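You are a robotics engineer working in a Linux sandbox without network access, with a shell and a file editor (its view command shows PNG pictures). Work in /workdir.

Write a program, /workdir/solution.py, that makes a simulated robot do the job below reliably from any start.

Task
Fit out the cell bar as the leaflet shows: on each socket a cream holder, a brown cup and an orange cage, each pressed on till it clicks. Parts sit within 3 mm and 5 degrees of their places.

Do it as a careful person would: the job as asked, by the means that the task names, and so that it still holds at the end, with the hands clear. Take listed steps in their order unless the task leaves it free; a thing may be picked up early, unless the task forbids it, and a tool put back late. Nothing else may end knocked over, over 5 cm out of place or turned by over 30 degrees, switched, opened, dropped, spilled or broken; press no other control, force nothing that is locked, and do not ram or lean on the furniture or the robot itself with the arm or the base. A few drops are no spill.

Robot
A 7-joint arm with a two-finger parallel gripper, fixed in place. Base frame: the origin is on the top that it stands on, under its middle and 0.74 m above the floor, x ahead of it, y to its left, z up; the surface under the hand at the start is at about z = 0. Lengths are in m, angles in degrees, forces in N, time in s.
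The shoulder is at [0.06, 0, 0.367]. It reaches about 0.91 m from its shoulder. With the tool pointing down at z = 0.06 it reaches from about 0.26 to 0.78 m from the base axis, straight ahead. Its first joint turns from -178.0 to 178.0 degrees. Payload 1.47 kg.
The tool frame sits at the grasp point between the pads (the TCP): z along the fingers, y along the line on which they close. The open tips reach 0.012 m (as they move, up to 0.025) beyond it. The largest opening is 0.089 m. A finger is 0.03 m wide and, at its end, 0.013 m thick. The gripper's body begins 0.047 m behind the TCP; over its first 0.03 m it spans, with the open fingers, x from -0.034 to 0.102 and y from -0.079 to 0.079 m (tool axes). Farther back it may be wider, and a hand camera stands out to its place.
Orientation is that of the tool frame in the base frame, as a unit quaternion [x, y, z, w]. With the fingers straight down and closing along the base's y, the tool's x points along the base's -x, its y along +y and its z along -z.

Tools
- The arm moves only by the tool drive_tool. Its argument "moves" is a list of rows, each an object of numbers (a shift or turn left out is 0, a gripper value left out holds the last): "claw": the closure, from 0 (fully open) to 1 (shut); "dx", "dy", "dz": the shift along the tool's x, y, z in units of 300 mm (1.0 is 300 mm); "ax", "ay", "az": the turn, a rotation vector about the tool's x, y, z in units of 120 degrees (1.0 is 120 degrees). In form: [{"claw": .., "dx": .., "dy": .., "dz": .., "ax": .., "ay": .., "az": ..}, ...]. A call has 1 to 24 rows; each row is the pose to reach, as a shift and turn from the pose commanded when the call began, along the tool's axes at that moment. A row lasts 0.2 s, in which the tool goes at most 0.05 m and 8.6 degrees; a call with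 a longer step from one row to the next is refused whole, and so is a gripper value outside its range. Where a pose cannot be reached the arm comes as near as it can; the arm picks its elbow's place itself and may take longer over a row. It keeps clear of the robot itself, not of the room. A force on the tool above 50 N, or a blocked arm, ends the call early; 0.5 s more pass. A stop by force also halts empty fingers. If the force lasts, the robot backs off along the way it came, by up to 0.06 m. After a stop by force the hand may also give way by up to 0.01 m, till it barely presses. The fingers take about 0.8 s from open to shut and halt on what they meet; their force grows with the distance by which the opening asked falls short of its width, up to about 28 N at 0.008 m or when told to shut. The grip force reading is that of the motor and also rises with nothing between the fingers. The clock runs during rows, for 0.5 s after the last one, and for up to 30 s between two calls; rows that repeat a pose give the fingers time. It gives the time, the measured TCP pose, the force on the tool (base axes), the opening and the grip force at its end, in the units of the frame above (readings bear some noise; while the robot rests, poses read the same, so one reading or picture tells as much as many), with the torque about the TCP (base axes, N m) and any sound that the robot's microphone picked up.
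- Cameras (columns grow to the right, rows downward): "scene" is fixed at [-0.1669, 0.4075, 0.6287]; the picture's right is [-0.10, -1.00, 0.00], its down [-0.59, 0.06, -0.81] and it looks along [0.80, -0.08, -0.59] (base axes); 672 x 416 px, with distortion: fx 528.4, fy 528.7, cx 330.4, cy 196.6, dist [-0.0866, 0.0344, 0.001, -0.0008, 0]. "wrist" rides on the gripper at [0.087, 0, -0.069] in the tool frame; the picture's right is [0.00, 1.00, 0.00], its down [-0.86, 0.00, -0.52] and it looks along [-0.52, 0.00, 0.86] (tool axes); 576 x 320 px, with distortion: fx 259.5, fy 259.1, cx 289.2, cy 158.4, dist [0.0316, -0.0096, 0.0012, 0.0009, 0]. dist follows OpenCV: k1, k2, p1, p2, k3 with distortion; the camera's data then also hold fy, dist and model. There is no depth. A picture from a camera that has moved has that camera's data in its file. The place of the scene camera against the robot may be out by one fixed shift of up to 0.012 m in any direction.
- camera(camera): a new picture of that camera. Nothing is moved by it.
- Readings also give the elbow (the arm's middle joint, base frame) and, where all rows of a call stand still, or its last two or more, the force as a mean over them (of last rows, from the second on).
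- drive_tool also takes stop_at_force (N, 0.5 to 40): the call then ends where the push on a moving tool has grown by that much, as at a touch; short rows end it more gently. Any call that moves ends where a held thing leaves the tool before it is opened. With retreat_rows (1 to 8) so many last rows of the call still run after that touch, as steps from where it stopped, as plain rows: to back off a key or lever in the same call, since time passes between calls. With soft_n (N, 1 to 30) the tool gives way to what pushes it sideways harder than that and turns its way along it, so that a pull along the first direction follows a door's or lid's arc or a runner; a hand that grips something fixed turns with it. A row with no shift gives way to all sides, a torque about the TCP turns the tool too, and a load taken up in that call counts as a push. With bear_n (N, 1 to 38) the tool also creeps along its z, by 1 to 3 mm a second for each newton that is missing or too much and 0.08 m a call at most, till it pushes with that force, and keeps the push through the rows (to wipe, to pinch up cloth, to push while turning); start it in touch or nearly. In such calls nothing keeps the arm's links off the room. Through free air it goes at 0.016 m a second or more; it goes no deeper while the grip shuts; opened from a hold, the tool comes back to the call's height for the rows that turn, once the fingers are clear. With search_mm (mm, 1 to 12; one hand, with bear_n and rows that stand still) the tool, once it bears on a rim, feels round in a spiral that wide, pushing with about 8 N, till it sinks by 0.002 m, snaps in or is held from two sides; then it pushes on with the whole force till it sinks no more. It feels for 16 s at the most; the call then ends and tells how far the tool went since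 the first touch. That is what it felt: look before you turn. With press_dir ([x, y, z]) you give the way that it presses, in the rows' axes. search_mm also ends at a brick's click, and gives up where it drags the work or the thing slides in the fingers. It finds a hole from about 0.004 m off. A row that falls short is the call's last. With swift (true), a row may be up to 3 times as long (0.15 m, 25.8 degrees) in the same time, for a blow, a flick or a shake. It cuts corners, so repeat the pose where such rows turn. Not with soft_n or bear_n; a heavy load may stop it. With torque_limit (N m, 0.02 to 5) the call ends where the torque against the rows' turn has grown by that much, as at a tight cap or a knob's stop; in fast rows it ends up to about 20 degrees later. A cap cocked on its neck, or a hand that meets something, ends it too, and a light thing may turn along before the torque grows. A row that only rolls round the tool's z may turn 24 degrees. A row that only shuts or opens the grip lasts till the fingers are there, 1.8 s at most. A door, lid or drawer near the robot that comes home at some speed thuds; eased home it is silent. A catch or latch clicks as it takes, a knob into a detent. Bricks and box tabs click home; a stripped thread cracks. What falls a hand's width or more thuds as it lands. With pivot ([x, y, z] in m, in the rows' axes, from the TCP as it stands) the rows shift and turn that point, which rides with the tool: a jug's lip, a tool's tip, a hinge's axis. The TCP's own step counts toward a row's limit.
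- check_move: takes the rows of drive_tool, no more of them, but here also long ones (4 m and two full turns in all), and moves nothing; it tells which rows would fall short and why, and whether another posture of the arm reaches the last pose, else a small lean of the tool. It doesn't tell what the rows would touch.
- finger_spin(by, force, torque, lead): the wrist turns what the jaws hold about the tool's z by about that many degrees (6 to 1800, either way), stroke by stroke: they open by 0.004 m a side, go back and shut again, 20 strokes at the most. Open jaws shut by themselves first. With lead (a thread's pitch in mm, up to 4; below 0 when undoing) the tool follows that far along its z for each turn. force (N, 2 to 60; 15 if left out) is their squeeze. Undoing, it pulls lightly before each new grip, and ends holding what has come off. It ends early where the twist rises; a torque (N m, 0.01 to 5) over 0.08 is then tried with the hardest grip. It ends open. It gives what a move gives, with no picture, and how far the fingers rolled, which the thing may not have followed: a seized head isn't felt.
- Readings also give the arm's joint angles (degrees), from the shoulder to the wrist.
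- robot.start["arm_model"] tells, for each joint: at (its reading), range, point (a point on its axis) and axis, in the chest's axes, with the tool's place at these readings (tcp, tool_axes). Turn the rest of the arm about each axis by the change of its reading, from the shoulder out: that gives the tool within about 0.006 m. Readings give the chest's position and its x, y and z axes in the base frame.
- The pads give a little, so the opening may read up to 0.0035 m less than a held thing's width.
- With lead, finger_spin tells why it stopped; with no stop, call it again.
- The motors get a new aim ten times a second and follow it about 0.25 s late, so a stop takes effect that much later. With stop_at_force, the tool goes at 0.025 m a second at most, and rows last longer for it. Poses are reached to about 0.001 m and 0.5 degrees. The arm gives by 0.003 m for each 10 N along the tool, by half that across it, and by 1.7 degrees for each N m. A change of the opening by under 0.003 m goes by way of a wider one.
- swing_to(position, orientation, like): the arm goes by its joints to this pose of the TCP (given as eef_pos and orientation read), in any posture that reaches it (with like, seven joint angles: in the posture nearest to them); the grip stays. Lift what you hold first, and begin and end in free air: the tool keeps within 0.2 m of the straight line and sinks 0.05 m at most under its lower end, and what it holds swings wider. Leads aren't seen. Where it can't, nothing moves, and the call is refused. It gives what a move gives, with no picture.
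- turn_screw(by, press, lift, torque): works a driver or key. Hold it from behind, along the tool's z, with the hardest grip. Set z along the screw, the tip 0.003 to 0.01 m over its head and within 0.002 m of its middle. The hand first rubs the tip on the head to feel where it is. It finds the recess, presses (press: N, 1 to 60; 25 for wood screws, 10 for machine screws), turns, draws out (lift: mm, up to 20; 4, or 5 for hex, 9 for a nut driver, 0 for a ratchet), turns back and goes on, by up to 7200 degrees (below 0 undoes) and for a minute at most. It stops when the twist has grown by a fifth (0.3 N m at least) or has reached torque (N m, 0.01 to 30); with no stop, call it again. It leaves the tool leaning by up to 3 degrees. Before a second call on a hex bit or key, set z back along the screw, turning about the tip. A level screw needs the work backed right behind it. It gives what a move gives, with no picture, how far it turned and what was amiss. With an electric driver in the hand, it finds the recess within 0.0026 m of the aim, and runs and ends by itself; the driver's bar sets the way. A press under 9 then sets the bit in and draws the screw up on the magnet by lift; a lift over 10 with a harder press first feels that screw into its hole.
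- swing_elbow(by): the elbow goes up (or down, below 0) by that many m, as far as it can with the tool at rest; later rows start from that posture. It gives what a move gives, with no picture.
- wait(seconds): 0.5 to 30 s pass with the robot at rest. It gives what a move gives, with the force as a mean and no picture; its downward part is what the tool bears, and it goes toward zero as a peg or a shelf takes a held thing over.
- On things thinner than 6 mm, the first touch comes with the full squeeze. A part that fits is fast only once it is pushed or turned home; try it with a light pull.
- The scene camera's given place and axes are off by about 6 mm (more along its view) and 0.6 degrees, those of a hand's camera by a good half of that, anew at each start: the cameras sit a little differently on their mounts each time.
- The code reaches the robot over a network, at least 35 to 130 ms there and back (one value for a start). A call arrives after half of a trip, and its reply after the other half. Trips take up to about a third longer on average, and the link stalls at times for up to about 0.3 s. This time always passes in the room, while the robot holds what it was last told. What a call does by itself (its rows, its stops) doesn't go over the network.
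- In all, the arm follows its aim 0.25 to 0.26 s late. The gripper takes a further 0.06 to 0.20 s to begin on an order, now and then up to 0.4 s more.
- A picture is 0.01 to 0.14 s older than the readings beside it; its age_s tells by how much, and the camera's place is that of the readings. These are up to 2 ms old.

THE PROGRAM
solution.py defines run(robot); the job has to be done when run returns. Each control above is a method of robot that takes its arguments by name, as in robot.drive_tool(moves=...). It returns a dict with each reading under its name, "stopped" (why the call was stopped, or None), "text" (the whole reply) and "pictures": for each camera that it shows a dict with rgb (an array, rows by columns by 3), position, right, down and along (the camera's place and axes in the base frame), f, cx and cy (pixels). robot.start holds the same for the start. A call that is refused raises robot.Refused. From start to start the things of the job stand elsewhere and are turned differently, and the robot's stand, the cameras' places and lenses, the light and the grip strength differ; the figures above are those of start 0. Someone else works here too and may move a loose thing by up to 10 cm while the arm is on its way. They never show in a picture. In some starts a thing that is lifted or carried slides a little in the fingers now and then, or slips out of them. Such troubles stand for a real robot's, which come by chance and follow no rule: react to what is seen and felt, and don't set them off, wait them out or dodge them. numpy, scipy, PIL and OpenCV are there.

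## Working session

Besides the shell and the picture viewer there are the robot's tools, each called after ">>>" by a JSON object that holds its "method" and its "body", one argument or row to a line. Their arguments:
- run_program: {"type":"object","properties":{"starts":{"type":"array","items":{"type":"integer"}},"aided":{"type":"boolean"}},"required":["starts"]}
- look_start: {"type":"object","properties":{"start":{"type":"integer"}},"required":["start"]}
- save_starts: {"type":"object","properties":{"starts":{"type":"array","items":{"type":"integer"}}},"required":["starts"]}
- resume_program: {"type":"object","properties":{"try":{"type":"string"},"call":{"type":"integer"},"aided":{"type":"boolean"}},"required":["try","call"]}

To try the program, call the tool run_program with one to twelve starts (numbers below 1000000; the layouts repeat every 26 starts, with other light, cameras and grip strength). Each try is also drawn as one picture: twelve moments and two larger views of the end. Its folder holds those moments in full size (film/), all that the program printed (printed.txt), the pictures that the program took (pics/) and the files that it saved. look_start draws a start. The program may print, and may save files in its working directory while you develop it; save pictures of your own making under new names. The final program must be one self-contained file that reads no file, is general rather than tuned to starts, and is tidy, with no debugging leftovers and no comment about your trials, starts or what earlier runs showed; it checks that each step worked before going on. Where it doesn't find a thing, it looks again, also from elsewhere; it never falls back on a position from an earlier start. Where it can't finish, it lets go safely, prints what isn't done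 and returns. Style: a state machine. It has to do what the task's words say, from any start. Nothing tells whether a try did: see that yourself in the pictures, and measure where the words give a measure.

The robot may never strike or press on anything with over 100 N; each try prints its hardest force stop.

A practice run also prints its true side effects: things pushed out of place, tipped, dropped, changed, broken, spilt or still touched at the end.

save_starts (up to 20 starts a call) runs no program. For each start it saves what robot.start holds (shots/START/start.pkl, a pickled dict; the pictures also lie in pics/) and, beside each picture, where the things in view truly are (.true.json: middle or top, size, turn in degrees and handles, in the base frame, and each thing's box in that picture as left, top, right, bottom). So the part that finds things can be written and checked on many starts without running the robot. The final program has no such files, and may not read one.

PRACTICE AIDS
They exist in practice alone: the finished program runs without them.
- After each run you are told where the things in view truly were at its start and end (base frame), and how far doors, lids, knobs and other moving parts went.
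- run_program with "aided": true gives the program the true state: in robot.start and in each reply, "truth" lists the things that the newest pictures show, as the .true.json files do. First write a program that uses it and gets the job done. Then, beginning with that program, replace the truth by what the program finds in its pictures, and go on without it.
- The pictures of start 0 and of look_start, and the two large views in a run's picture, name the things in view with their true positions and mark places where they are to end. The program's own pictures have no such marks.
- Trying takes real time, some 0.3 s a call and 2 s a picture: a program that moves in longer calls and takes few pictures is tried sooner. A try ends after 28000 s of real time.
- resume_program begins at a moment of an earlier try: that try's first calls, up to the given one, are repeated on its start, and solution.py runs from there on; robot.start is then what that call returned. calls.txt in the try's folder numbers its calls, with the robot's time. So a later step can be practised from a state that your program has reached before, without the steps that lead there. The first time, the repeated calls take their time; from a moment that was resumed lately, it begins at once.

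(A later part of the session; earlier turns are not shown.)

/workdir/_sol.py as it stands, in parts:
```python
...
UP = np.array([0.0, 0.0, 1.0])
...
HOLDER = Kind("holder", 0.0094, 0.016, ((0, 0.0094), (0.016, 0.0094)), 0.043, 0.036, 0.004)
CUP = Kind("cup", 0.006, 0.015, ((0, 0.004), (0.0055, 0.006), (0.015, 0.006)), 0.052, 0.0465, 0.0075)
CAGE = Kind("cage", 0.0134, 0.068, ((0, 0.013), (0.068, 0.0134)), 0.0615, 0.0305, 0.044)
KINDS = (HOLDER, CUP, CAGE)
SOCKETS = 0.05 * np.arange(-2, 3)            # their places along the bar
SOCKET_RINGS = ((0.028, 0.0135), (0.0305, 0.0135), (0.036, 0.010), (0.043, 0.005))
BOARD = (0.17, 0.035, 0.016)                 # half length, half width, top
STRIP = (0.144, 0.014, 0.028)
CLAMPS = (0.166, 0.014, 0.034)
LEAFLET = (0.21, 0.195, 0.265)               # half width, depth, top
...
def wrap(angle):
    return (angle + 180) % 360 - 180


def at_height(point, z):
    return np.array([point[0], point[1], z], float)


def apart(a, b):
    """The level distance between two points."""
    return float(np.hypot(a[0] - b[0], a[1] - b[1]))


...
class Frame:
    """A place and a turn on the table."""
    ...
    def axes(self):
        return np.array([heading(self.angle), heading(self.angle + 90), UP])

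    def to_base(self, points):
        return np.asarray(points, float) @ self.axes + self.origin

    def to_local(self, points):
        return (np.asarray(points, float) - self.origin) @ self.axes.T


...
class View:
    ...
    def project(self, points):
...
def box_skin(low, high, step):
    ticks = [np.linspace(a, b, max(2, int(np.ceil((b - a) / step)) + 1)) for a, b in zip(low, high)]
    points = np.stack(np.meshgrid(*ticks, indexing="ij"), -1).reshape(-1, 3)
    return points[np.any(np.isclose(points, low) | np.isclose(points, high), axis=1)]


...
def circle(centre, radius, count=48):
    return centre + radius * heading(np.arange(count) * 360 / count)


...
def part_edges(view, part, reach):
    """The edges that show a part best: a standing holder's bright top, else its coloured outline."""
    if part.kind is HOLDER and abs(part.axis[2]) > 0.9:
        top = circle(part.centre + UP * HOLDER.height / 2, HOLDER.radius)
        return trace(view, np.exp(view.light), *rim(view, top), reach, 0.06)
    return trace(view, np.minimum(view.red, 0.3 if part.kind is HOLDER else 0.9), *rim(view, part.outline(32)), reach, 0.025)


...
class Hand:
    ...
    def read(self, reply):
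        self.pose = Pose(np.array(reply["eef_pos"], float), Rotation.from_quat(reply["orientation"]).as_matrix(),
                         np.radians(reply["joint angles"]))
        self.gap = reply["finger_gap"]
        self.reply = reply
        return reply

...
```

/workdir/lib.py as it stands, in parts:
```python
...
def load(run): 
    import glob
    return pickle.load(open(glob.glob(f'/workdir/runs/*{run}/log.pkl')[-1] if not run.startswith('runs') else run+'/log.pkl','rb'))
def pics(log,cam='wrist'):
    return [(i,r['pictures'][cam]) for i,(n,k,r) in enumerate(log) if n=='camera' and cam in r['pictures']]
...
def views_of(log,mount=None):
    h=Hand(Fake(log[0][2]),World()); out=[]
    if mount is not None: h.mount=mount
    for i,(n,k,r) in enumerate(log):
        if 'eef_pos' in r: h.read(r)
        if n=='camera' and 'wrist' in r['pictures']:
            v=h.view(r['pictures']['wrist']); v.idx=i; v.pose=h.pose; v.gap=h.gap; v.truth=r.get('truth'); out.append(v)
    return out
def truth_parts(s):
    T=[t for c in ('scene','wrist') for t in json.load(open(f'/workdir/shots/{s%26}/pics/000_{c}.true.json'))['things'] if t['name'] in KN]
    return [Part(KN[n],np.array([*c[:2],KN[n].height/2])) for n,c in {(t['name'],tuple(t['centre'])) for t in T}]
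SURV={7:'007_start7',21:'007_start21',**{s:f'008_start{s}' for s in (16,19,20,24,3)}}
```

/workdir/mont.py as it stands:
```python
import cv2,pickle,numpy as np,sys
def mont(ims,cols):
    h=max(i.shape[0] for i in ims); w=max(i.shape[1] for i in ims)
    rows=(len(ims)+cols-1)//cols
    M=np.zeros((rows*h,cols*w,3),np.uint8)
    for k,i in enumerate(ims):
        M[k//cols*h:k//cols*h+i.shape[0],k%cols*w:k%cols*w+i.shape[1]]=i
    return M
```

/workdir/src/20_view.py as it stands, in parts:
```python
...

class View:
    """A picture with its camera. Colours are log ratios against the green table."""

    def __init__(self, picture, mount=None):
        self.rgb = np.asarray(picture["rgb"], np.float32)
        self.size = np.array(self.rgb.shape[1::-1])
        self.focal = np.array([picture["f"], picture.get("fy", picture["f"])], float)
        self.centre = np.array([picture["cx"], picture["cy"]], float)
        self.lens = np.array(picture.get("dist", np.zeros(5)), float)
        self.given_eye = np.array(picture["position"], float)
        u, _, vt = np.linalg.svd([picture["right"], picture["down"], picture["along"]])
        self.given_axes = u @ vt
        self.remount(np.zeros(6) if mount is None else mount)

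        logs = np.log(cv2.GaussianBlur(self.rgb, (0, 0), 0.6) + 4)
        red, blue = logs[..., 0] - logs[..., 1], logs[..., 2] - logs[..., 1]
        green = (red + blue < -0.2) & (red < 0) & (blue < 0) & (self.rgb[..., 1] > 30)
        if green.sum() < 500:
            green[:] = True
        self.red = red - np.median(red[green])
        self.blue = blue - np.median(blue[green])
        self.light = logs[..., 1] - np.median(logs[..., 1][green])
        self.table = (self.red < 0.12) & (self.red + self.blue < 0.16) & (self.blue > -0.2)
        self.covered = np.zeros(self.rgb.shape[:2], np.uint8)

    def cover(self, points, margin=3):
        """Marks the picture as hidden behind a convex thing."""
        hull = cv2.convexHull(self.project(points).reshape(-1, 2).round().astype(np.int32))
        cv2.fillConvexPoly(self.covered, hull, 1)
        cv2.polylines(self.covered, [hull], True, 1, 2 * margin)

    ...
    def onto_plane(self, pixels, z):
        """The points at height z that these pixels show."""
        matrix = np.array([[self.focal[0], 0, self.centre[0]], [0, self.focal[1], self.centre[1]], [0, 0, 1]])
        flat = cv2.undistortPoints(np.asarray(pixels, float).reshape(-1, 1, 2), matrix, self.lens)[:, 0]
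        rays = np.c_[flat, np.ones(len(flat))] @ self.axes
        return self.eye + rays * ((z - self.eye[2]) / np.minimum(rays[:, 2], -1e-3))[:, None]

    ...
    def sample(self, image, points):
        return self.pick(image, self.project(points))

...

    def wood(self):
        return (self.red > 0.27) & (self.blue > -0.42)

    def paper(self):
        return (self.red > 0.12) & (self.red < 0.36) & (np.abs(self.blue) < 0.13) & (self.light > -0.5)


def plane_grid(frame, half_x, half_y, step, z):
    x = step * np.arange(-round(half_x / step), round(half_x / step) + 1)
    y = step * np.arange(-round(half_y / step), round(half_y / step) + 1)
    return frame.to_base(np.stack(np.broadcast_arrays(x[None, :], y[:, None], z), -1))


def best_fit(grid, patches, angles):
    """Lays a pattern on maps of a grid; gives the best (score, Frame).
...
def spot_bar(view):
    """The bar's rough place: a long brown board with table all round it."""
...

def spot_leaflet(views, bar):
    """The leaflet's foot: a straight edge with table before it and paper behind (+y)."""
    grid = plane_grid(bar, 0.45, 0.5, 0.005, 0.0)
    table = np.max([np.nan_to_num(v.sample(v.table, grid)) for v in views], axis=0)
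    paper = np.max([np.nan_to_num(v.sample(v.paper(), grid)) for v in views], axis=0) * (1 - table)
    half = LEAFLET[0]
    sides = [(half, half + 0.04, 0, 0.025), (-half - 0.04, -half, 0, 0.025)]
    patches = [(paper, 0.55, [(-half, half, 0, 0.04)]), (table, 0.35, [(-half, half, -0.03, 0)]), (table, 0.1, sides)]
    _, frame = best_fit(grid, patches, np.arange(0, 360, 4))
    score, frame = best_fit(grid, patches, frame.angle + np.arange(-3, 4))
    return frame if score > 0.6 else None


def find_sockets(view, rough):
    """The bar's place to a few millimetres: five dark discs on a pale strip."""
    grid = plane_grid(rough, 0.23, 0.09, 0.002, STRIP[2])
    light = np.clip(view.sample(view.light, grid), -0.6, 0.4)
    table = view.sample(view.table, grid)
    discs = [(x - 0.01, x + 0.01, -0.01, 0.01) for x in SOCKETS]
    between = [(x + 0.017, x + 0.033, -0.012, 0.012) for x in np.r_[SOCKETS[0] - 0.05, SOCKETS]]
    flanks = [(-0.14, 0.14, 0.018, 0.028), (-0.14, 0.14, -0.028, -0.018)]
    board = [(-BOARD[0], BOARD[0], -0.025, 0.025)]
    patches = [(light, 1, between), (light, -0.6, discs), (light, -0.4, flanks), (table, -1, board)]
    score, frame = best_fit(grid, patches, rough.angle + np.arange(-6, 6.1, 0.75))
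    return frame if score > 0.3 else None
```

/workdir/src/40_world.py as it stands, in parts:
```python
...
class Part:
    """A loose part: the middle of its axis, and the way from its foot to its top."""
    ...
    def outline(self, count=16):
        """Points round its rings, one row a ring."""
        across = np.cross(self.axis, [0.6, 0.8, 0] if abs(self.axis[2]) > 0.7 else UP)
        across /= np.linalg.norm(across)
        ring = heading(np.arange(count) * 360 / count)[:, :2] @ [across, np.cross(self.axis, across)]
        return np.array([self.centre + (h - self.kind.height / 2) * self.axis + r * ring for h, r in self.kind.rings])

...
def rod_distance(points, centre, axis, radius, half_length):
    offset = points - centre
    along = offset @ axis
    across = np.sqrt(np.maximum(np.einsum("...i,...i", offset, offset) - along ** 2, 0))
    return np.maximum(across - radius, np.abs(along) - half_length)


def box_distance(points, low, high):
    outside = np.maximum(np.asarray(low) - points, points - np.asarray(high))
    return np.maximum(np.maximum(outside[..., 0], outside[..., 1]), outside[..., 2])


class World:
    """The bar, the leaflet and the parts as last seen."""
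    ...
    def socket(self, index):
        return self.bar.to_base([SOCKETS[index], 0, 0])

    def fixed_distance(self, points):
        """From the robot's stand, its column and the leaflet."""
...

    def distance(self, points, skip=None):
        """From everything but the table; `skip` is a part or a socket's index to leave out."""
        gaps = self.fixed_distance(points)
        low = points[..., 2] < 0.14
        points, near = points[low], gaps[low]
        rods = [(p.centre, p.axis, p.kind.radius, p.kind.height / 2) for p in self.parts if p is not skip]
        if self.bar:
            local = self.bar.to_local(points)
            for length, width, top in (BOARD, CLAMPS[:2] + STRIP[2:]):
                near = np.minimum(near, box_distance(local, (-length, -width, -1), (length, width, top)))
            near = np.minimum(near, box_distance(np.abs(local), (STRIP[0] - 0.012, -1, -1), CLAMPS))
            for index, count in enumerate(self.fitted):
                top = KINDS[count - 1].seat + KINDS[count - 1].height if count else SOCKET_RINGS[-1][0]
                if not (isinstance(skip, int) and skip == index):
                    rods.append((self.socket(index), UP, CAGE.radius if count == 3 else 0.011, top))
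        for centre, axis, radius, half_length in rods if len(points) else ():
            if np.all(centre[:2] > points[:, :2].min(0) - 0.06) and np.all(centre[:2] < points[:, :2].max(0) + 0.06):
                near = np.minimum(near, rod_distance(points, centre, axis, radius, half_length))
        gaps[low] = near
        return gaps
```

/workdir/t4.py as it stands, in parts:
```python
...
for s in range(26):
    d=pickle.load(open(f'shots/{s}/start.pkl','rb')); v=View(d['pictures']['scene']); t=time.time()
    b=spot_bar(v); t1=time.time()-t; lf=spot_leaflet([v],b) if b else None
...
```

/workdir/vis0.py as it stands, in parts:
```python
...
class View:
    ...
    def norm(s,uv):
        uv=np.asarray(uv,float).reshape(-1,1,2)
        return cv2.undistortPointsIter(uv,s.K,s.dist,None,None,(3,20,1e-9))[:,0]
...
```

```bash
cd /workdir && sed -i '/matplotlib/d;/plt\./d' t6.py && python t6.py
```

```text
dict_keys([7, 21, 16, 19, 20, 24, 3])
holder top 1607
[[ 0.18  0.2   0.22  0.23  0.24  0.25  0.26]
 [-0.05 -0.03 -0.01  0.01  0.02  0.04  0.06]
 [ 0.48  0.54  0.61  0.66  0.72  0.83  0.87]]
holder bore 201
[[ 0.25  0.26  0.28  0.29  0.3   0.32  0.33]
 [-0.22 -0.19 -0.13 -0.1  -0.07 -0.04 -0.02]
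 [-0.71 -0.56 -0.3  -0.2  -0.09  0.03  0.15]]
cup 1137
[[ 0.34  0.42  0.61  0.71  0.9   1.16  1.3 ]
 [-1.22 -1.04 -0.64 -0.38 -0.2  -0.01  0.06]
 [-2.15 -1.84 -1.26 -0.8  -0.54 -0.14  0.17]]
cage top 909
[[ 0.56  0.58  0.62  0.64  0.67  0.7   0.72]
 [-1.18 -1.06 -0.87 -0.74 -0.56 -0.43 -0.37]
 [ 0.01  0.08  0.19  0.26  0.32  0.43  0.47]]
cage body 594
[[ 0.57  0.62  0.68  0.72  0.75  0.82  0.87]
 [-1.73 -1.5  -1.23 -1.07 -0.9  -0.62 -0.49]
 [-1.   -0.89 -0.63 -0.49 -0.33  0.28  0.42]]
board 330
[[ 0.43  0.44  0.46  0.47  0.49  0.51  0.52]
 [-0.22 -0.19 -0.13 -0.09 -0.07 -0.04 -0.01]
 [-0.58 -0.49 -0.37 -0.3  -0.25 -0.14 -0.07]]
strip 224
[[ 0.34  0.34  0.35  0.36  0.38  0.39  0.4 ]
 [-0.2  -0.19 -0.18 -0.16 -0.15 -0.13 -0.12]
 [ 0.18  0.23  0.33  0.39  0.43  0.5   0.56]]
socket 278
[[ 0.38  0.41  0.46  0.49  0.53  0.63  0.68]
 [-0.31 -0.21 -0.06 -0.01  0.02  0.05  0.07]
 [-1.1  -0.95 -0.59 -0.44 -0.32 -0.09  0.05]]
```

```bash
cd /workdir && cat > src/46_find.py <<'E'


# ---------------------------------------------------------------- finding the loose parts

def unit(vectors):
    return vectors / (np.linalg.norm(vectors, axis=-1, keepdims=True) + 1e-12)


def contour(view, kind, centres, axes):
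    """For parts placed so: points on their outlines as this view sees them, and the outward ways."""
    ray = unit(centres - view.eye)
    side = unit(np.cross(ray, axes) + 1e-9)
    lengthwise = np.cross(side, ray)
    turns = np.radians([0, 30, 60, 88, -30, -60, -88])
    outward = np.cos(turns)[:, None] * lengthwise[:, None] + np.sin(turns)[:, None] * side[:, None]
    radial = unit(outward - np.sum(outward * axes[:, None], -1, keepdims=True) * axes[:, None])
    half = axes[:, None] * kind.height / 2
    top, foot = half + kind.radius * radial, -half - kind.rings[0][1] * radial
    flank = np.array([-0.2, 0.4])[:, None] * half + kind.radius * side[:, None]
    points = np.concatenate([top, foot, flank, flank - 2 * kind.radius * side[:, None]], axis=1)
    ways = np.concatenate([outward, -outward] + [s * side[:, None] for s in (1, 1, -1, -1)], axis=1)
    return centres[:, None] + points, ways


def likeness(views, kind, centres, axes):
    """How well parts placed so match the pictures (1 at best), and in how many they show."""
    total, count = np.zeros(len(centres)), np.zeros(len(centres))
    for view in views:
        points, ways = contour(view, kind, centres, axes)
        margin = (0.0012 + 1.2 * np.linalg.norm(centres - view.eye, axis=1) / view.focal[0])[:, None, None]
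        core = 0.7 * centres[:, None] + 0.3 * points[:, ::2]
        inner = view.sample(view.tint(kind), np.concatenate([points - margin * ways, core], axis=1))
        outer = view.sample((view.table + 1 - view.tint(kind)) / 2, points + margin * ways)
        seen = np.minimum(np.mean(~np.isnan(inner), axis=1), np.mean(~np.isnan(outer), axis=1))
        score = sum(np.nansum(a, axis=1) / np.maximum(np.sum(~np.isnan(a), axis=1), 1) for a in (inner, outer)) - 1
        total += np.where(seen > 0.65, score, 0)
        count += seen > 0.65
    return total / np.maximum(count, 1), count


def tinted_spots(views, kind, z, step):
    """Places at height z that have the kind's colour in most pictures that show them."""
    spots = []
    for view in views:
        rows, columns = np.nonzero((view.tint(kind) > 0.6) & (view.covered == 0) & view.near_table)
        if len(rows):
            spots.append(view.onto_plane(np.c_[columns, rows], z))
    if not spots:
        return np.zeros((0, 3))
    spots = np.unique(np.round(np.vstack(spots)[:, :2] / step), axis=0) * step
    spots = np.c_[spots, np.full(len(spots), z)][np.hypot(*spots.T) < 1.0][:30000]
    tints = np.array([view.sample(view.tint(kind), spots[:, None])[:, 0] for view in views])
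    return spots[np.nansum(tints, axis=0) > 0.6 * np.sum(~np.isnan(tints), axis=0)]


def find_standing(views, world, kind):
    """The standing parts of a kind. Each is then marked as hiding what lies behind it."""
    centres = tinted_spots(views, kind, kind.height / 2, 0.002)
    centres = centres[world.bar_distance(centres) > 0.5 * kind.radius]
    if not len(centres):
        return []
    score, count = likeness(views, kind, centres, np.tile(UP, (len(centres), 1)))
    score *= count / (count + 0.15)
    found = []
    while score.max() > 0.5:
        part = Part(kind, centres[np.argmax(score)].copy())
        part.score = score.max(); part.count = count[np.argmax(score)]
        score[np.linalg.norm(centres - part.centre, axis=1) < 2 * kind.radius] = 0
        found.append(part)
    return found


def sharpen(views, part):
    """Moves a standing part onto its edges; gives their median miss in pixels."""
    miss = np.inf
    for reach in (4, 2):
        edges = [e for view in views if len((e := part_edges(view, part, reach)).points) > 20]
        if not edges:
            return np.inf

        def misses(x, edges=edges):
            return np.concatenate([e.misses(e.points + at_height(x / 1000, 0)) - x[2] for e in edges] + [0.1 * x[:2], x[2:]])

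        fit = least_squares(misses, np.zeros(3), loss="cauchy", f_scale=0.2 * reach, max_nfev=15)
        part.centre = part.centre + at_height(fit.x / 1000, 0)
        miss = float(np.median(np.abs(fit.fun)))
    return miss


def find_parts(views, world):
    parts = []
    for view in views:
        world.cover_bar(view)
    for kind in (CAGE, HOLDER, CUP):
        found = find_standing(views, world, kind)
        for part in found:
            part.miss = sharpen(views, part)
        for view in views:
            for part in found:
                view.cover(part.outline(), 1)
        parts += found
    return parts
E
python - <<'E'
import re
p='/workdir/src/20_view.py'; s=open(p).read()
s=s.replace('''        self.covered = np.zeros(self.rgb.shape[:2], np.uint8)
''','''        self.near_table = cv2.blur(self.table.astype(np.float32), (91, 91)) > 0.2
        self.covered = np.zeros(self.rgb.shape[:2], np.uint8)
        self.tints = {HOLDER: ramp(self.red, 0.08, 0.16) * ramp(self.red, 0.42, 0.34) * ramp(self.light, -1.3, -0.9),
                      CUP: ramp(self.red, 0.15, 0.4),
                      CAGE: ramp(self.red, 0.25, 0.5) * ramp(self.blue, -0.1, -0.3)}
''')
s=s.replace('''    def wood(self):''','''    def tint(self, kind):
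        """How much each pixel has the colour of a kind of part, from 0 to 1."""
        return self.tints[kind]

    def wood(self):''')
s=s.replace('''class View:''','''def ramp(values, zero, one):
    return np.clip((values - zero) / (one - zero), 0, 1)


class View:''')
open(p,'w').write(s)
p='/workdir/src/40_world.py'; s=open(p).read()
a=s.index('    def distance(self, points, skip=None):')
s=s[:a]+'''    def bar_distance(self, points):
        """From the board, the strip and its clamps."""
        local = self.bar.to_local(points)
        boxes = [box_distance(local, (-x, -y, -1), (x, y, top)) for x, y, top in (BOARD, STRIP)]
        return np.min(boxes + [box_distance(np.abs(local), (STRIP[0] - 0.012, -1, -1), CLAMPS)], axis=0)

    def stack(self, index):
        """The radius and the top of what stands on a socket."""
        kind = KINDS[self.fitted[index] - 1]
        if not self.fitted[index]:
            return 0.011, SOCKET_RINGS[-1][0]
        return max(kind.radius, 0.011), kind.seat + kind.height

    def cover_bar(self, view):
        for x, y, top in (BOARD, CLAMPS):
            view.cover(self.bar.to_base(box_skin((-x, -y, 0), (x, y, top), 0.05)), 2)
        for index in range(len(SOCKETS)):
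            radius, top = self.stack(index)
            view.cover(np.array([circle(self.socket(index) + z * UP, radius, 12) for z in (STRIP[2], top)]), 2)

    def distance(self, points, skip=None):
        """From everything but the table; `skip` is a part or a socket's index to leave out."""
        gaps = self.fixed_distance(points)
        low = points[..., 2] < 0.14
        points, near = points[low], gaps[low]
        rods = [(p.centre, p.axis, p.kind.radius, p.kind.height / 2) for p in self.parts if p is not skip]
        if self.bar:
            near = np.minimum(near, self.bar_distance(points))
            rods += [(self.socket(k), UP, *self.stack(k)) for k in range(len(SOCKETS)) if k != skip]
        for centre, axis, radius, half_length in rods if len(points) else ():
            if np.all(centre[:2] > points[:, :2].min(0) - 0.06) and np.all(centre[:2] < points[:, :2].max(0) + 0.06):
                near = np.minimum(near, rod_distance(points, centre, axis, radius, half_length))
        gaps[low] = near
        return gaps
'''
open(p,'w').write(s)
E
cat > t6.py <<'E'
from lib import *
cal=pickle.load(open('cal.pkl','rb'))
for s,run in SURV.items():
    mount,(o,a),parts=cal[s]; w=World(); w.bar=Frame(o,a)
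    log=load(run); V=views_of(log,mount); T=truth_parts(s)
    sv=View(log[0][2]['pictures']['scene'])
    l0=spot_leaflet([sv],w.bar); t=time.time(); l1=spot_leaflet(V[:4],w.bar); print('leaflet',l0,l1,time.time()-t)
    t=time.time(); P=find_parts(V,w); print(s,len(P),'%.1fs'%(time.time()-t))
    out=[]
    for p in P:
        d=min([apart(p.centre,q.centre) for q in T if q.kind is p.kind])
        out.append('%s %.2f/%d/%.1f d%.1f'%(p.kind.name[:3],p.score,p.count,p.miss,d*1000))
    print('  ',' | '.join(out))
E
python t6.py
```

```text
leaflet Frame(origin=array([ 0.4246, -0.1656,  0.    ]), angle=194.0) Frame(origin=array([0.3893, 0.2644, 0.    ]), angle=1.0) 1.8288686275482178
7 15 3.4s
   cag 0.92/3/0.3 d0.6 | cag 0.90/5/0.3 d0.7 | cag 0.87/7/0.3 d0.9 | cag 0.82/7/0.3 d0.6 | cag 0.77/4/0.3 d0.7 | hol 0.97/7/0.1 d1.1 | hol 0.97/5/0.1 d0.8 | hol 0.97/6/0.1 d1.3 | hol 0.95/3/0.1 d0.9 | hol 0.64/3/0.1 d0.9 | cup 0.97/5/0.3 d1.5 | cup 0.95/4/0.2 d0.9 | cup 0.93/5/0.3 d0.7 | cup 0.91/7/0.3 d1.0 | cup 0.88/5/0.2 d0.4
leaflet Frame(origin=array([0.5796, 0.0289, 0.    ]), angle=175.0) Frame(origin=array([0.5446, 0.054 , 0.    ]), angle=176.0) 1.7796127796173096
21 15 3.1s
   cag 0.95/3/0.3 d1.7 | cag 0.94/4/0.3 d1.0 | cag 0.90/4/0.3 d0.7 | cag 0.86/4/0.2 d1.9 | cag 0.81/6/0.3 d0.7 | hol 0.97/6/0.1 d0.4 | hol 0.97/5/0.1 d1.5 | hol 0.97/5/0.1 d1.5 | hol 0.95/3/0.1 d1.5 | hol 0.94/7/0.2 d1.2 | cup 0.95/3/0.3 d1.6 | cup 0.94/3/0.2 d1.2 | cup 0.93/7/0.3 d1.1 | cup 0.91/6/0.3 d1.2 | cup 0.91/4/0.2 d2.2
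leaflet Frame(origin=array([ 0.3301, -0.3059,  0.    ]), angle=176.0) Frame(origin=array([ 0.3251, -0.3109,  0.    ]), angle=176.0) 1.4304447174072266
16 14 3.9s
   cag 0.92/5/0.5 d1.1 | cag 0.88/4/0.3 d0.4 | cag 0.84/6/0.5 d1.1 | cag 0.79/5/0.4 d1.5 | cag 0.77/4/0.3 d0.8 | hol 0.96/6/0.2 d0.9 | hol 0.93/7/0.2 d0.3 | hol 0.92/5/0.2 d1.1 | hol 0.88/7/0.2 d0.3 | hol 0.84/6/0.2 d1.3 | cup 0.92/4/0.4 d0.6 | cup 0.89/7/0.5 d1.3 | cup 0.85/3/0.3 d1.3 | cup 0.81/6/0.5 d0.4
leaflet Frame(origin=array([0.3419, 0.3851, 0.    ]), angle=234.0) Frame(origin=array([0.349 , 0.3921, 0.    ]), angle=235.0) 1.3758594989776611
19 16 2.9s
   cag 0.94/4/0.4 d0.4 | cag 0.91/2/0.3 d0.8 | cag 0.90/3/0.2 d0.7 | cag 0.80/4/0.3 d0.3 | cag 0.80/7/0.5 d0.9 | hol 0.96/6/0.2 d0.9 | hol 0.94/3/0.1 d1.1 | hol 0.93/7/0.2 d0.4 | hol 0.92/7/0.2 d1.1 | hol 0.85/7/0.2 d1.1 | hol 0.58/1/inf d238.5 | cup 0.95/5/0.4 d1.1 | cup 0.89/5/0.4 d0.3 | cup 0.87/6/0.4 d0.7 | cup 0.86/6/0.5 d0.3 | cup 0.84/6/0.4 d1.0
leaflet Frame(origin=array([ 0.4352, -0.2605,  0.    ]), angle=167.0) Frame(origin=array([ 0.4252, -0.2705,  0.    ]), angle=167.0) 1.5116796493530273
20 16 2.8s
   cag 0.96/4/0.3 d0.8 | cag 0.92/7/0.3 d0.2 | cag 0.91/3/0.3 d0.8 | cag 0.84/6/0.2 d0.6 | cag 0.84/4/0.2 d0.6 | hol 0.97/7/0.2 d0.7 | hol 0.96/4/0.1 d1.0 | hol 0.96/4/0.2 d1.3 | hol 0.95/7/0.1 d1.0 | hol 0.95/7/0.2 d0.5 | hol 0.58/1/inf d291.5 | cup 0.92/5/0.3 d0.7 | cup 0.91/3/0.2 d0.7 | cup 0.89/7/0.4 d1.2 | cup 0.87/7/0.3 d0.6 | cup 0.86/6/0.4 d0.6
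leaflet Frame(origin=array([ 0.465 , -0.1506,  0.    ]), angle=172.0) Frame(origin=array([ 0.465 , -0.1556,  0.    ]), angle=173.0) 1.4928996562957764
24 15 3.4s
   cag 0.91/5/0.3 d0.1 | cag 0.91/4/0.5 d0.7 | cag 0.90/5/0.4 d0.4 | cag 0.84/6/0.3 d0.8 | cag 0.83/2/0.3 d0.4 | hol 0.97/7/0.1 d1.0 | hol 0.97/7/0.1 d0.7 | hol 0.96/7/0.1 d0.1 | hol 0.94/5/0.1 d0.7 | hol 0.93/5/0.1 d0.5 | cup 0.93/3/0.3 d0.8 | cup 0.91/5/0.3 d0.2 | cup 0.86/7/0.3 d0.6 | cup 0.85/6/0.3 d0.8 | cup 0.82/7/0.4 d1.0
leaflet Frame(origin=array([ 0.0096, -0.4162,  0.    ]), angle=89.0) Frame(origin=array([ 0.4146, -0.4012,  0.    ]), angle=270.0) 1.7505097389221191
3 15 3.4s
   cag 0.94/4/0.4 d1.5 | cag 0.90/2/0.3 d1.3 | cag 0.87/3/0.3 d1.6 | cag 0.85/6/0.4 d1.1 | cag 0.73/3/0.4 d0.6 | hol 0.97/7/0.1 d1.3 | hol 0.97/5/0.1 d0.9 | hol 0.96/7/0.1 d1.6 | hol 0.95/3/0.2 d1.0 | hol 0.93/2/0.1 d2.3 | cup 0.97/5/0.2 d2.1 | cup 0.97/5/0.3 d0.6 | cup 0.92/5/0.2 d1.7 | cup 0.88/6/0.4 d1.2 | cup 0.83/6/0.5 d2.1
```

```bash
cd /workdir && cat > t7.py <<'E'
from lib import *
ims=[]
for s in (3,7,16):
    log=load(SURV[s])
    ims+=[cv2.resize(np.asarray(log[0][2]['pictures']['scene']['rgb']),(517,320))]+[np.asarray(p['rgb']) for i,p in pics(log)][:4]
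    ims.append(np.asarray(pics(log)[4][1]['rgb']))
cv2.imwrite('v/a.png',mont(ims,3)[...,::-1])
E
python t7.py; python - <<'E'
import json
for s in (0,3):
    T=json.load(open(f'/workdir/shots/{s}/pics/000_scene.true.json'))
    print([t for t in T['things'] if t['name'] not in ('cup holder','cell cup','queen cage')])
E
```

```text
[]
[{'name': 'cell bar leaflet', 'centre': [-0.103, -0.406, 0.133], 'size': [0.42, 0.193, 0.265], 'yaw': 89.0, 'tilt': 0, 'foot_top_z': [0.0, 0.265], 'box': [97, 18, 326, 224]}]
```

View /workdir/v/a.png

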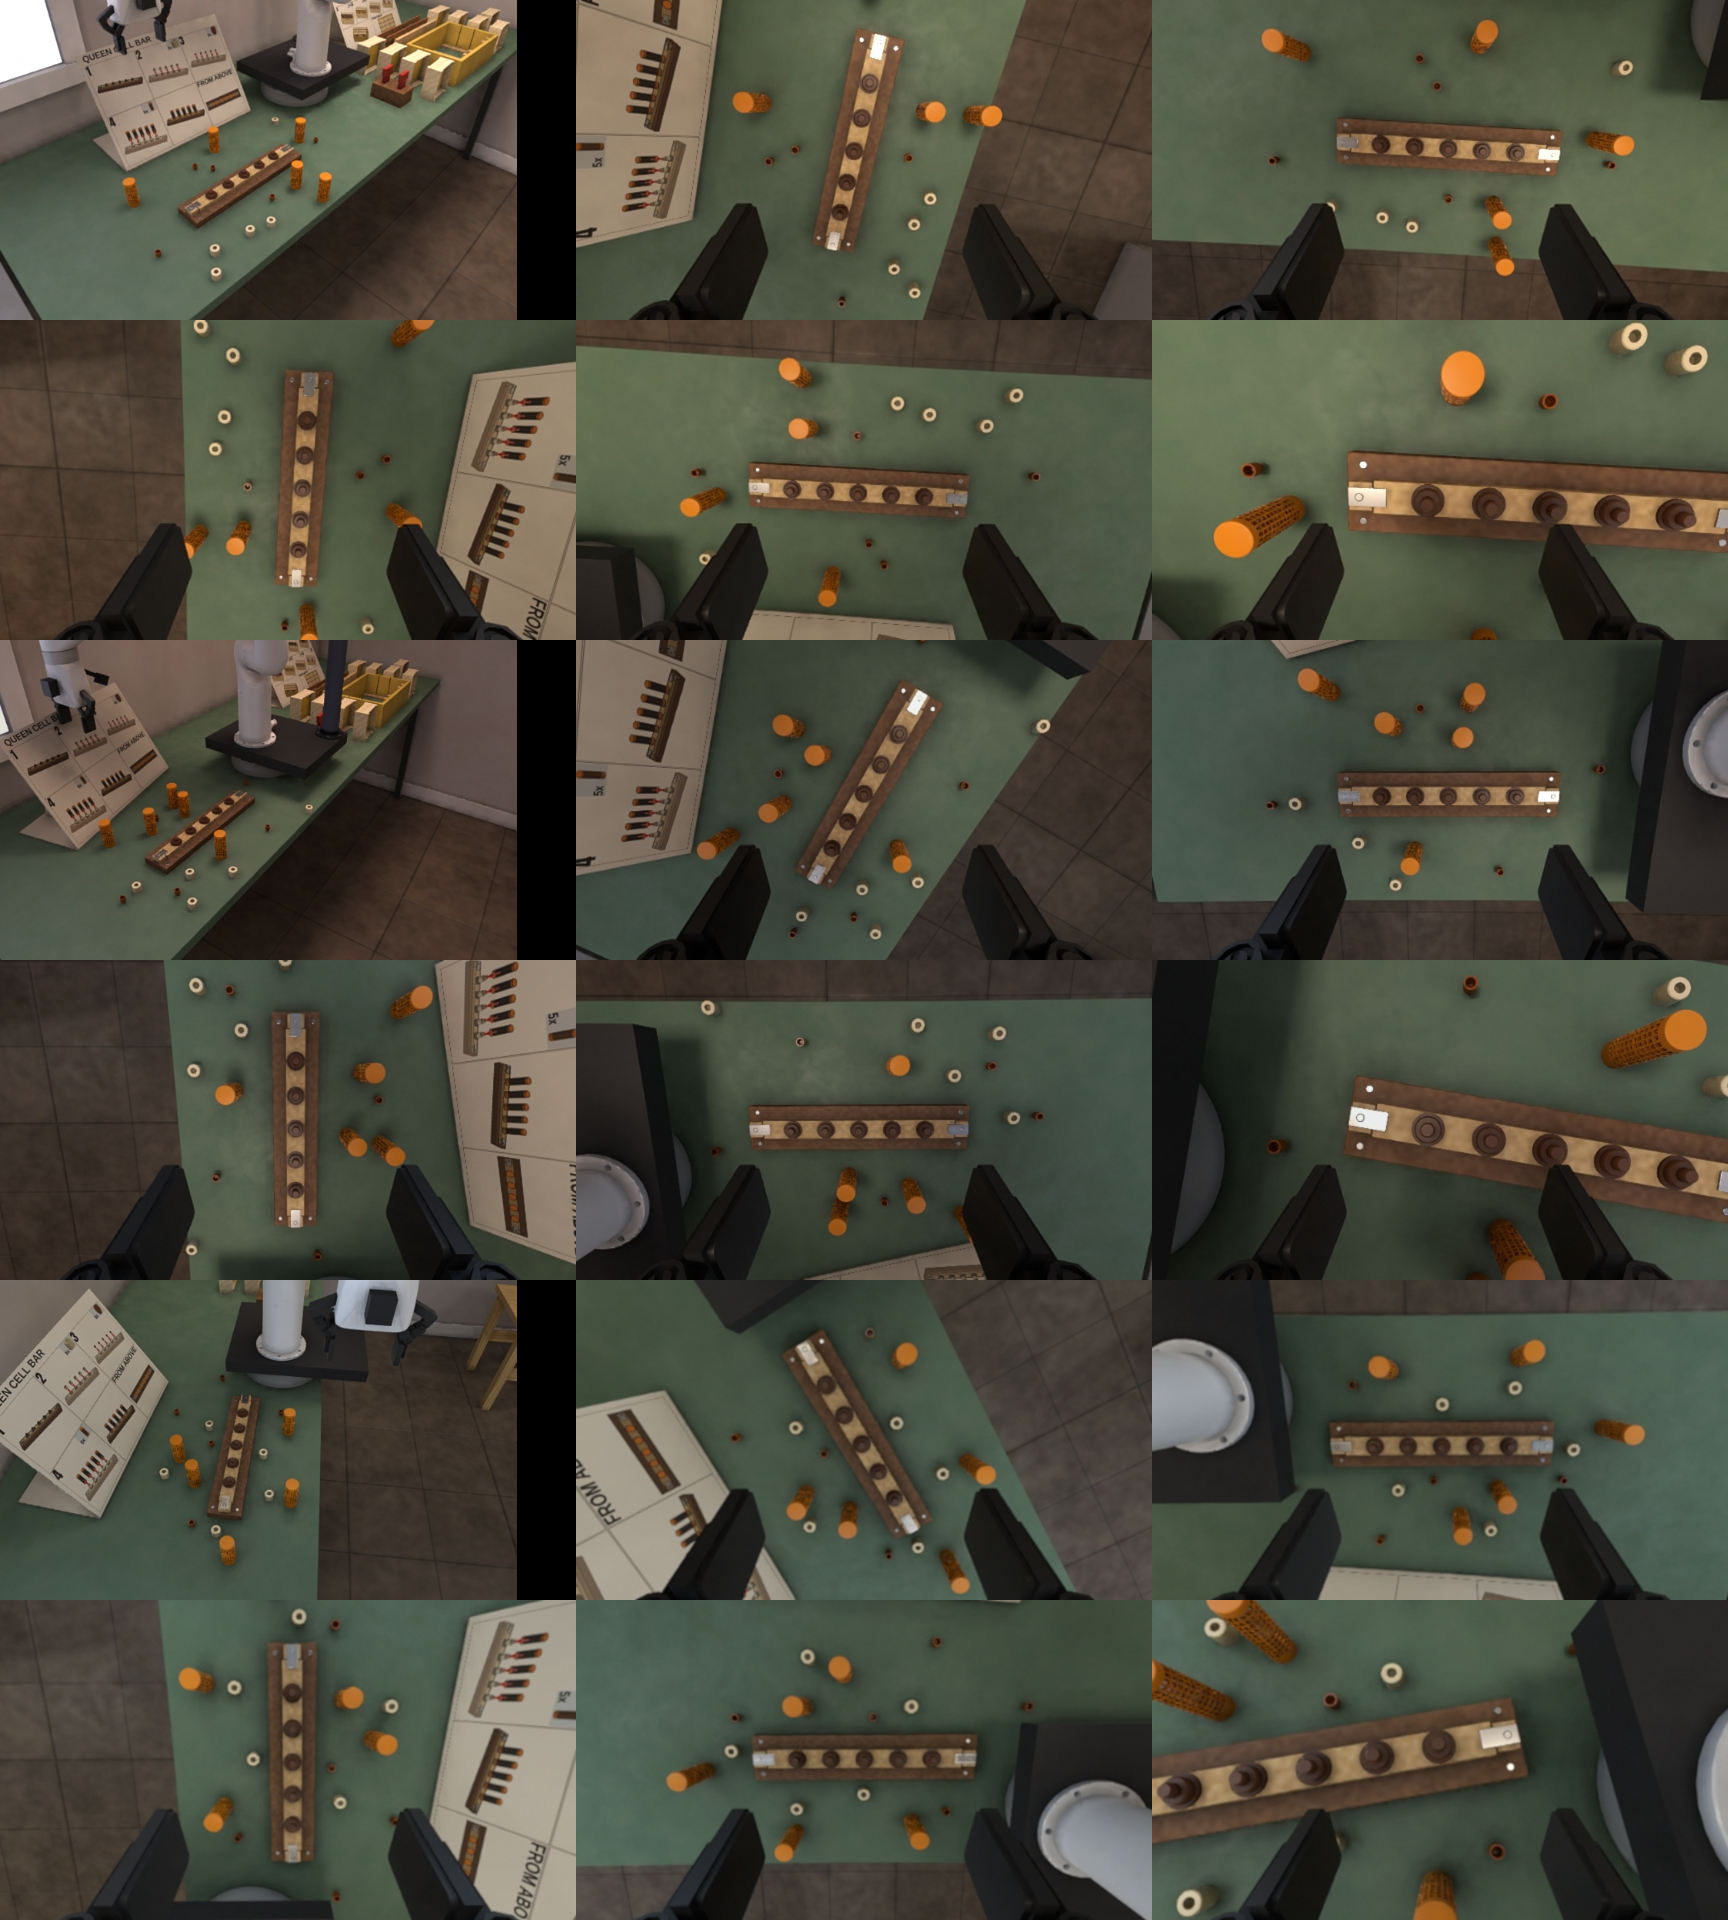

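```bash
cd /workdir && cat > t7.py <<'E'
from lib import *
ims=[]
for s in range(26):
    st=pickle.load(open(f'shots/{s}/start.pkl','rb'))
    v=View(st['pictures']['scene']); im=np.asarray(st['pictures']['scene']['rgb']).copy()
    for p in v.project(box_skin((-.14,-.13,.06),(.14,.21,.10),1)): cv2.circle(im,tuple(p.round().astype(int)),2,(255,0,0),-1)
    cv2.putText(im,str(s),(5,30),0,1,(255,255,0),2)
    ims.append(cv2.resize(im,(400,248),interpolation=cv2.INTER_AREA))
cv2.imwrite('v/a.png',mont(ims,5)[...,::-1])
E
python t7.py
```

```text
(no output)
```

View /workdir/v/a.png

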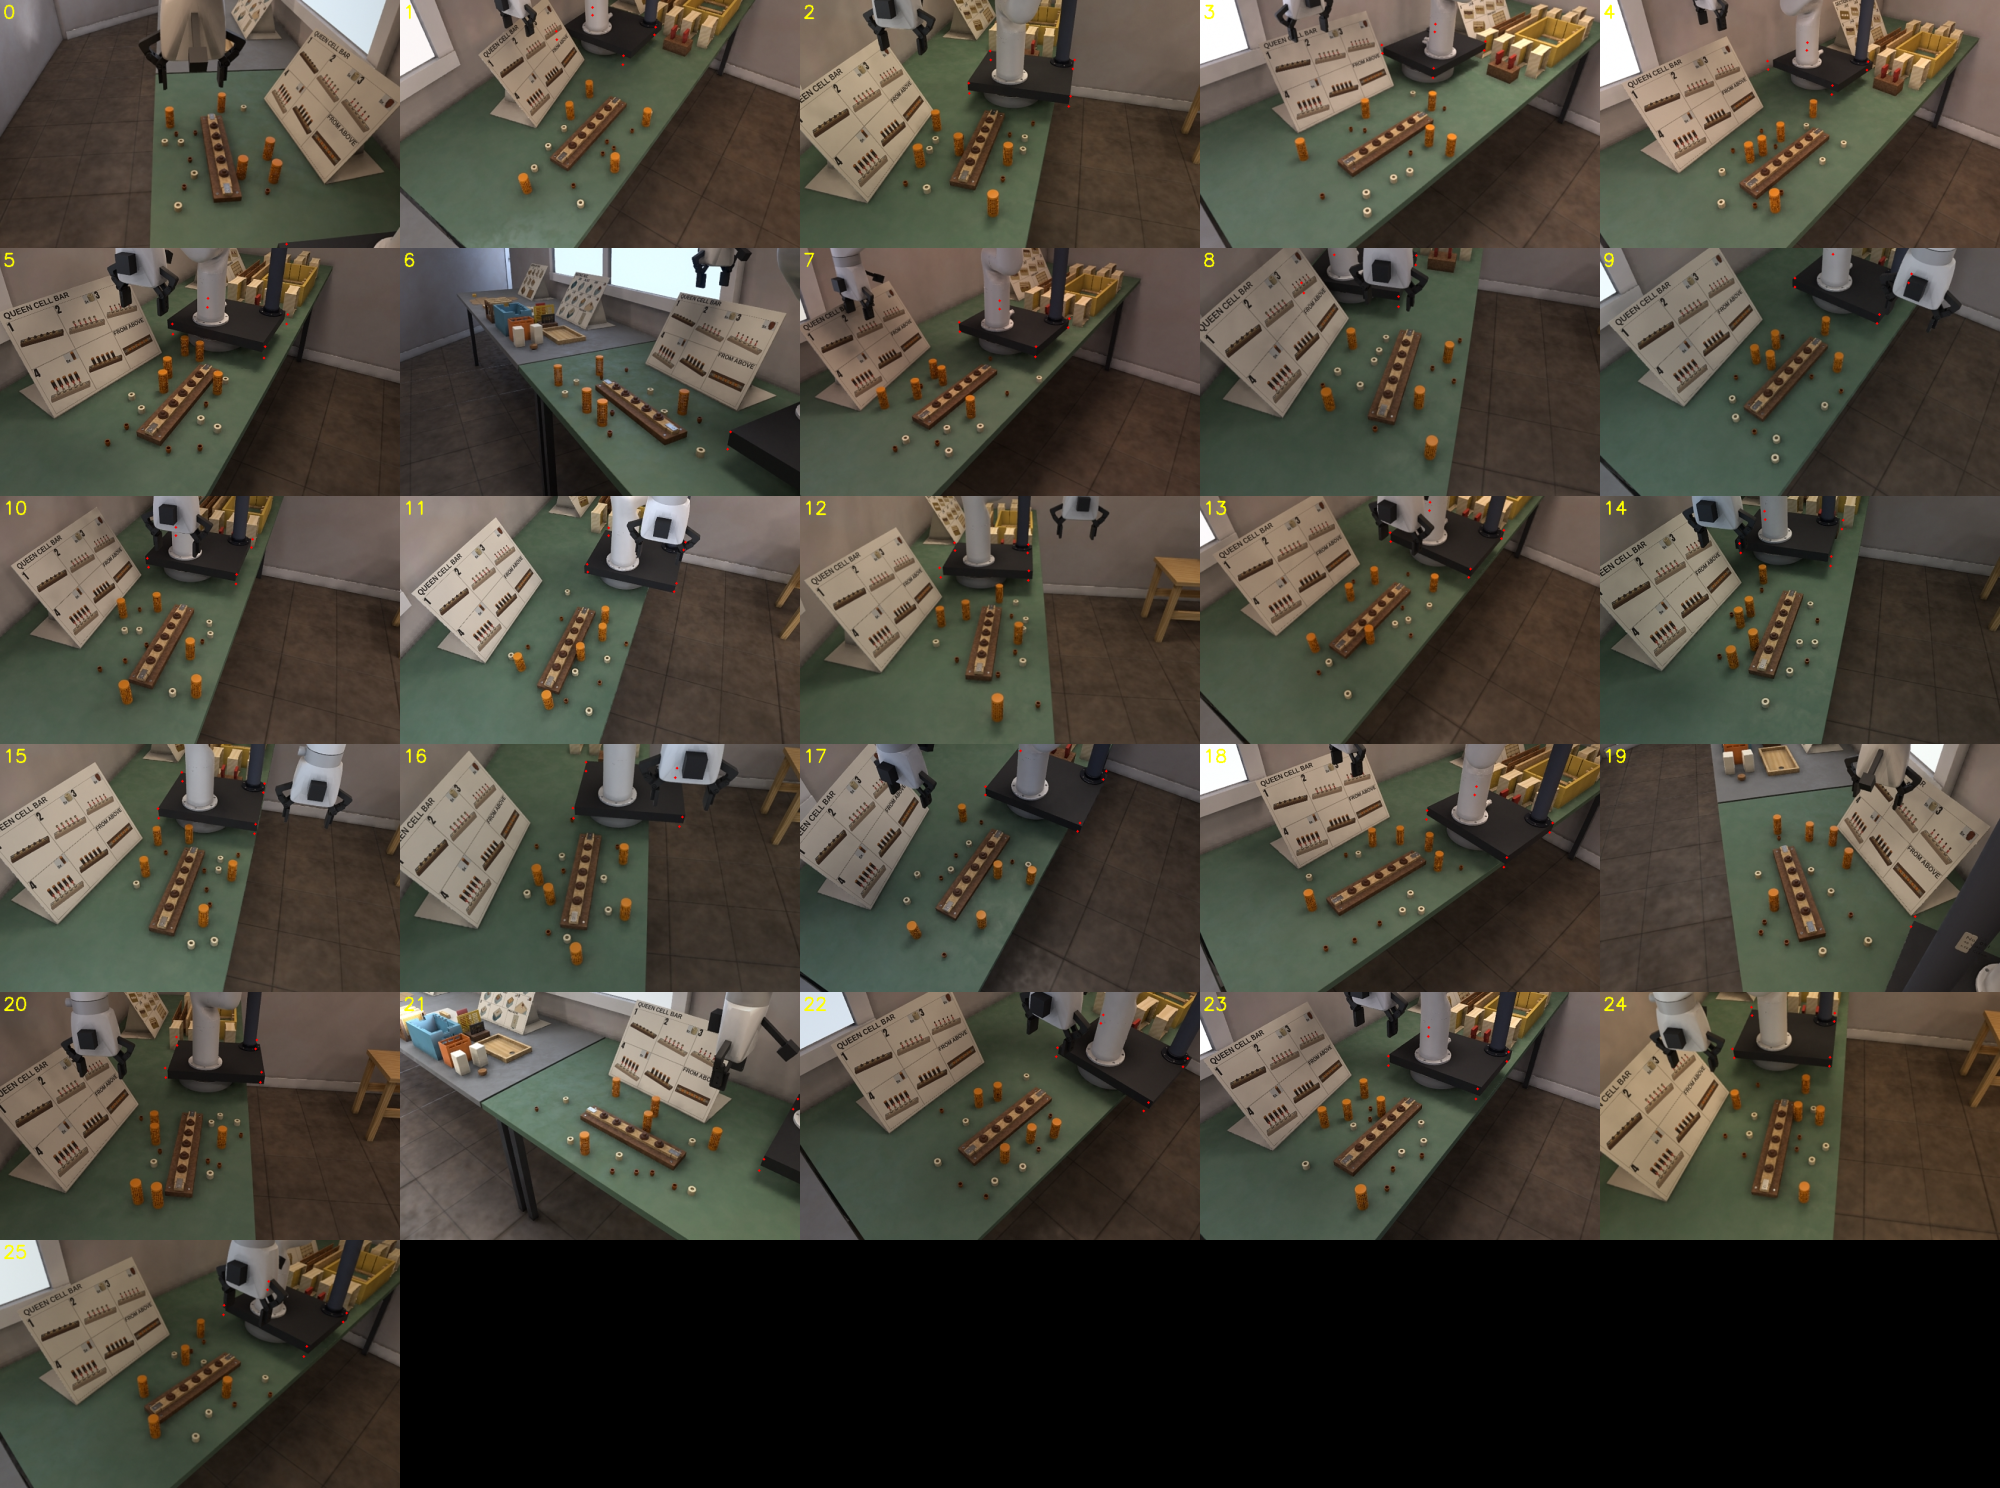

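```bash
cd /workdir && python - <<'E'
p='/workdir/src/20_view.py'; s=open(p).read()
s=s.replace('''        return (self.red > 0.12) & (self.red < 0.36) & (np.abs(self.blue) < 0.13) & (self.light > -0.5)''','''        return ((self.red > 0.12) & (self.red < 0.36) & (np.abs(self.blue) < 0.13)) * ramp(self.light, -0.7, 0.1)''')
a=s.index('def spot_leaflet'); b=s.index('def find_sockets')
s=s[:a]+'''def spot_leaflet(views, around, reach, angles):
    """The leaflet's foot: a straight edge with table before it and paper behind (+y)."""
    grid = plane_grid(around, reach, reach, 0.005, 0.0)
    table = np.max([np.nan_to_num(v.sample(v.table, grid)) for v in views], axis=0)
    paper = np.max([np.nan_to_num(v.sample(v.paper(), grid)) for v in views], axis=0) * (1 - table)
    half = LEAFLET[0]
    sides = [(half, half + 0.04, 0, 0.025), (-half - 0.04, -half, 0, 0.025)]
    patches = [(paper, 0.55, [(-half, half, 0, 0.04)]), (table, 0.35, [(-half, half, -0.03, 0)]), (table, 0.1, sides)]
    _, frame = best_fit(grid, patches, angles)
    score, frame = best_fit(grid, patches, frame.angle + np.arange(-3, 4))
    frame.score = score
    return frame if score > 0.5 else None


'''+s[b:]
open(p,'w').write(s)
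E
cat > t6.py <<'E'
from lib import *
cal=pickle.load(open('cal.pkl','rb'))
def tl(s):
    for c in ('scene','wrist'):
        for t in json.load(open(f'shots/{s}/pics/000_{c}.true.json'))['things']:
            if 'cell bar leaflet' in t['name']: return t
def err(l,s):
    t=tl(s)
    if l is None: return None
    if t is None: return 'no truth %.2f'%l.score
    return (l.to_local(t['centre'])[:2]-[0,.0965]).round(3), (wrap(l.angle-t['yaw'])+90)%180-90, round(l.score,2)
for s in range(26):
    st=pickle.load(open(f'shots/{s}/start.pkl','rb')); sv=View(st['pictures']['scene']); bar=spot_bar(sv)
    l0=spot_leaflet([sv],bar,.5,np.arange(0,360,4)); print(s,err(l0,s))
    if s in SURV:
        V=views_of(load(SURV[s]),cal[s][0])
        print('    local',err(spot_leaflet(V[:4],l0,.27,[l0.angle]),s),' global',err(spot_leaflet(V[:4],bar,.5,np.arange(0,360,4)),s))
E
python t6.py
```

```text
0 no truth 0.95
1 (array([-0.033,  0.011]), -1.0, 0.9)
2 (array([-0.01 , -0.013]), 1.0, 0.85)
3 (array([0.004, 0.014]), 0.0, 0.89)
    local (array([ 0.011, -0.   ]), -2.0, 0.84)  global (array([ 0.034, -0.003]), -1.0, 0.85)
4 (array([-0.018,  0.006]), -1.0, 0.94)
5 (array([ 0.008, -0.031]), 1.0, 0.92)
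6 (array([ 0.017, -0.014]), 0.0, 0.88)
7 (array([0.006, 0.006]), -1.0, 0.85)
    local (array([ 0.028, -0.005]), 0.0, 0.87)  global (array([ 0.042, -0.003]), 0.0, 0.87)
8 (array([-0.021, -0.012]), 0.0, 0.93)
9 no truth 0.95
10 (array([-0.007, -0.016]), 1.0, 0.87)
11 no truth 0.95
12 no truth 0.90
13 no truth 0.94
14 (array([-0.004, -0.021]), 1.0, 0.95)
15 no truth 0.95
16 no truth 0.95
    local no truth 0.94  global no truth 0.96
17 (array([0.006, 0.003]), -1.0, 0.93)
18 (array([-0.022, -0.019]), 0.0, 0.89)
19 (array([-0.007,  0.002]), -1.0, 0.87)
    local (array([-0.01 , -0.003]), 0.0, 0.9)  global (array([-0.011, -0.002]), 0.0, 0.92)
20 (array([0.006, 0.011]), -1.0, 0.96)
    local (array([0.004, 0.001]), -2.0, 0.92)  global (array([-0.001, -0.001]), -1.0, 0.92)
21 no truth 0.83
    local no truth 0.91  global no truth 0.91
22 no truth 0.95
23 (array([-0.002, -0.003]), 0.0, 0.91)
24 (array([0.005, 0.002]), -1.0, 0.93)
    local (array([ 0.002, -0.003]), 0.0, 0.94)  global (array([ 0.008, -0.003]), 0.0, 0.94)
25 no truth 0.94
```

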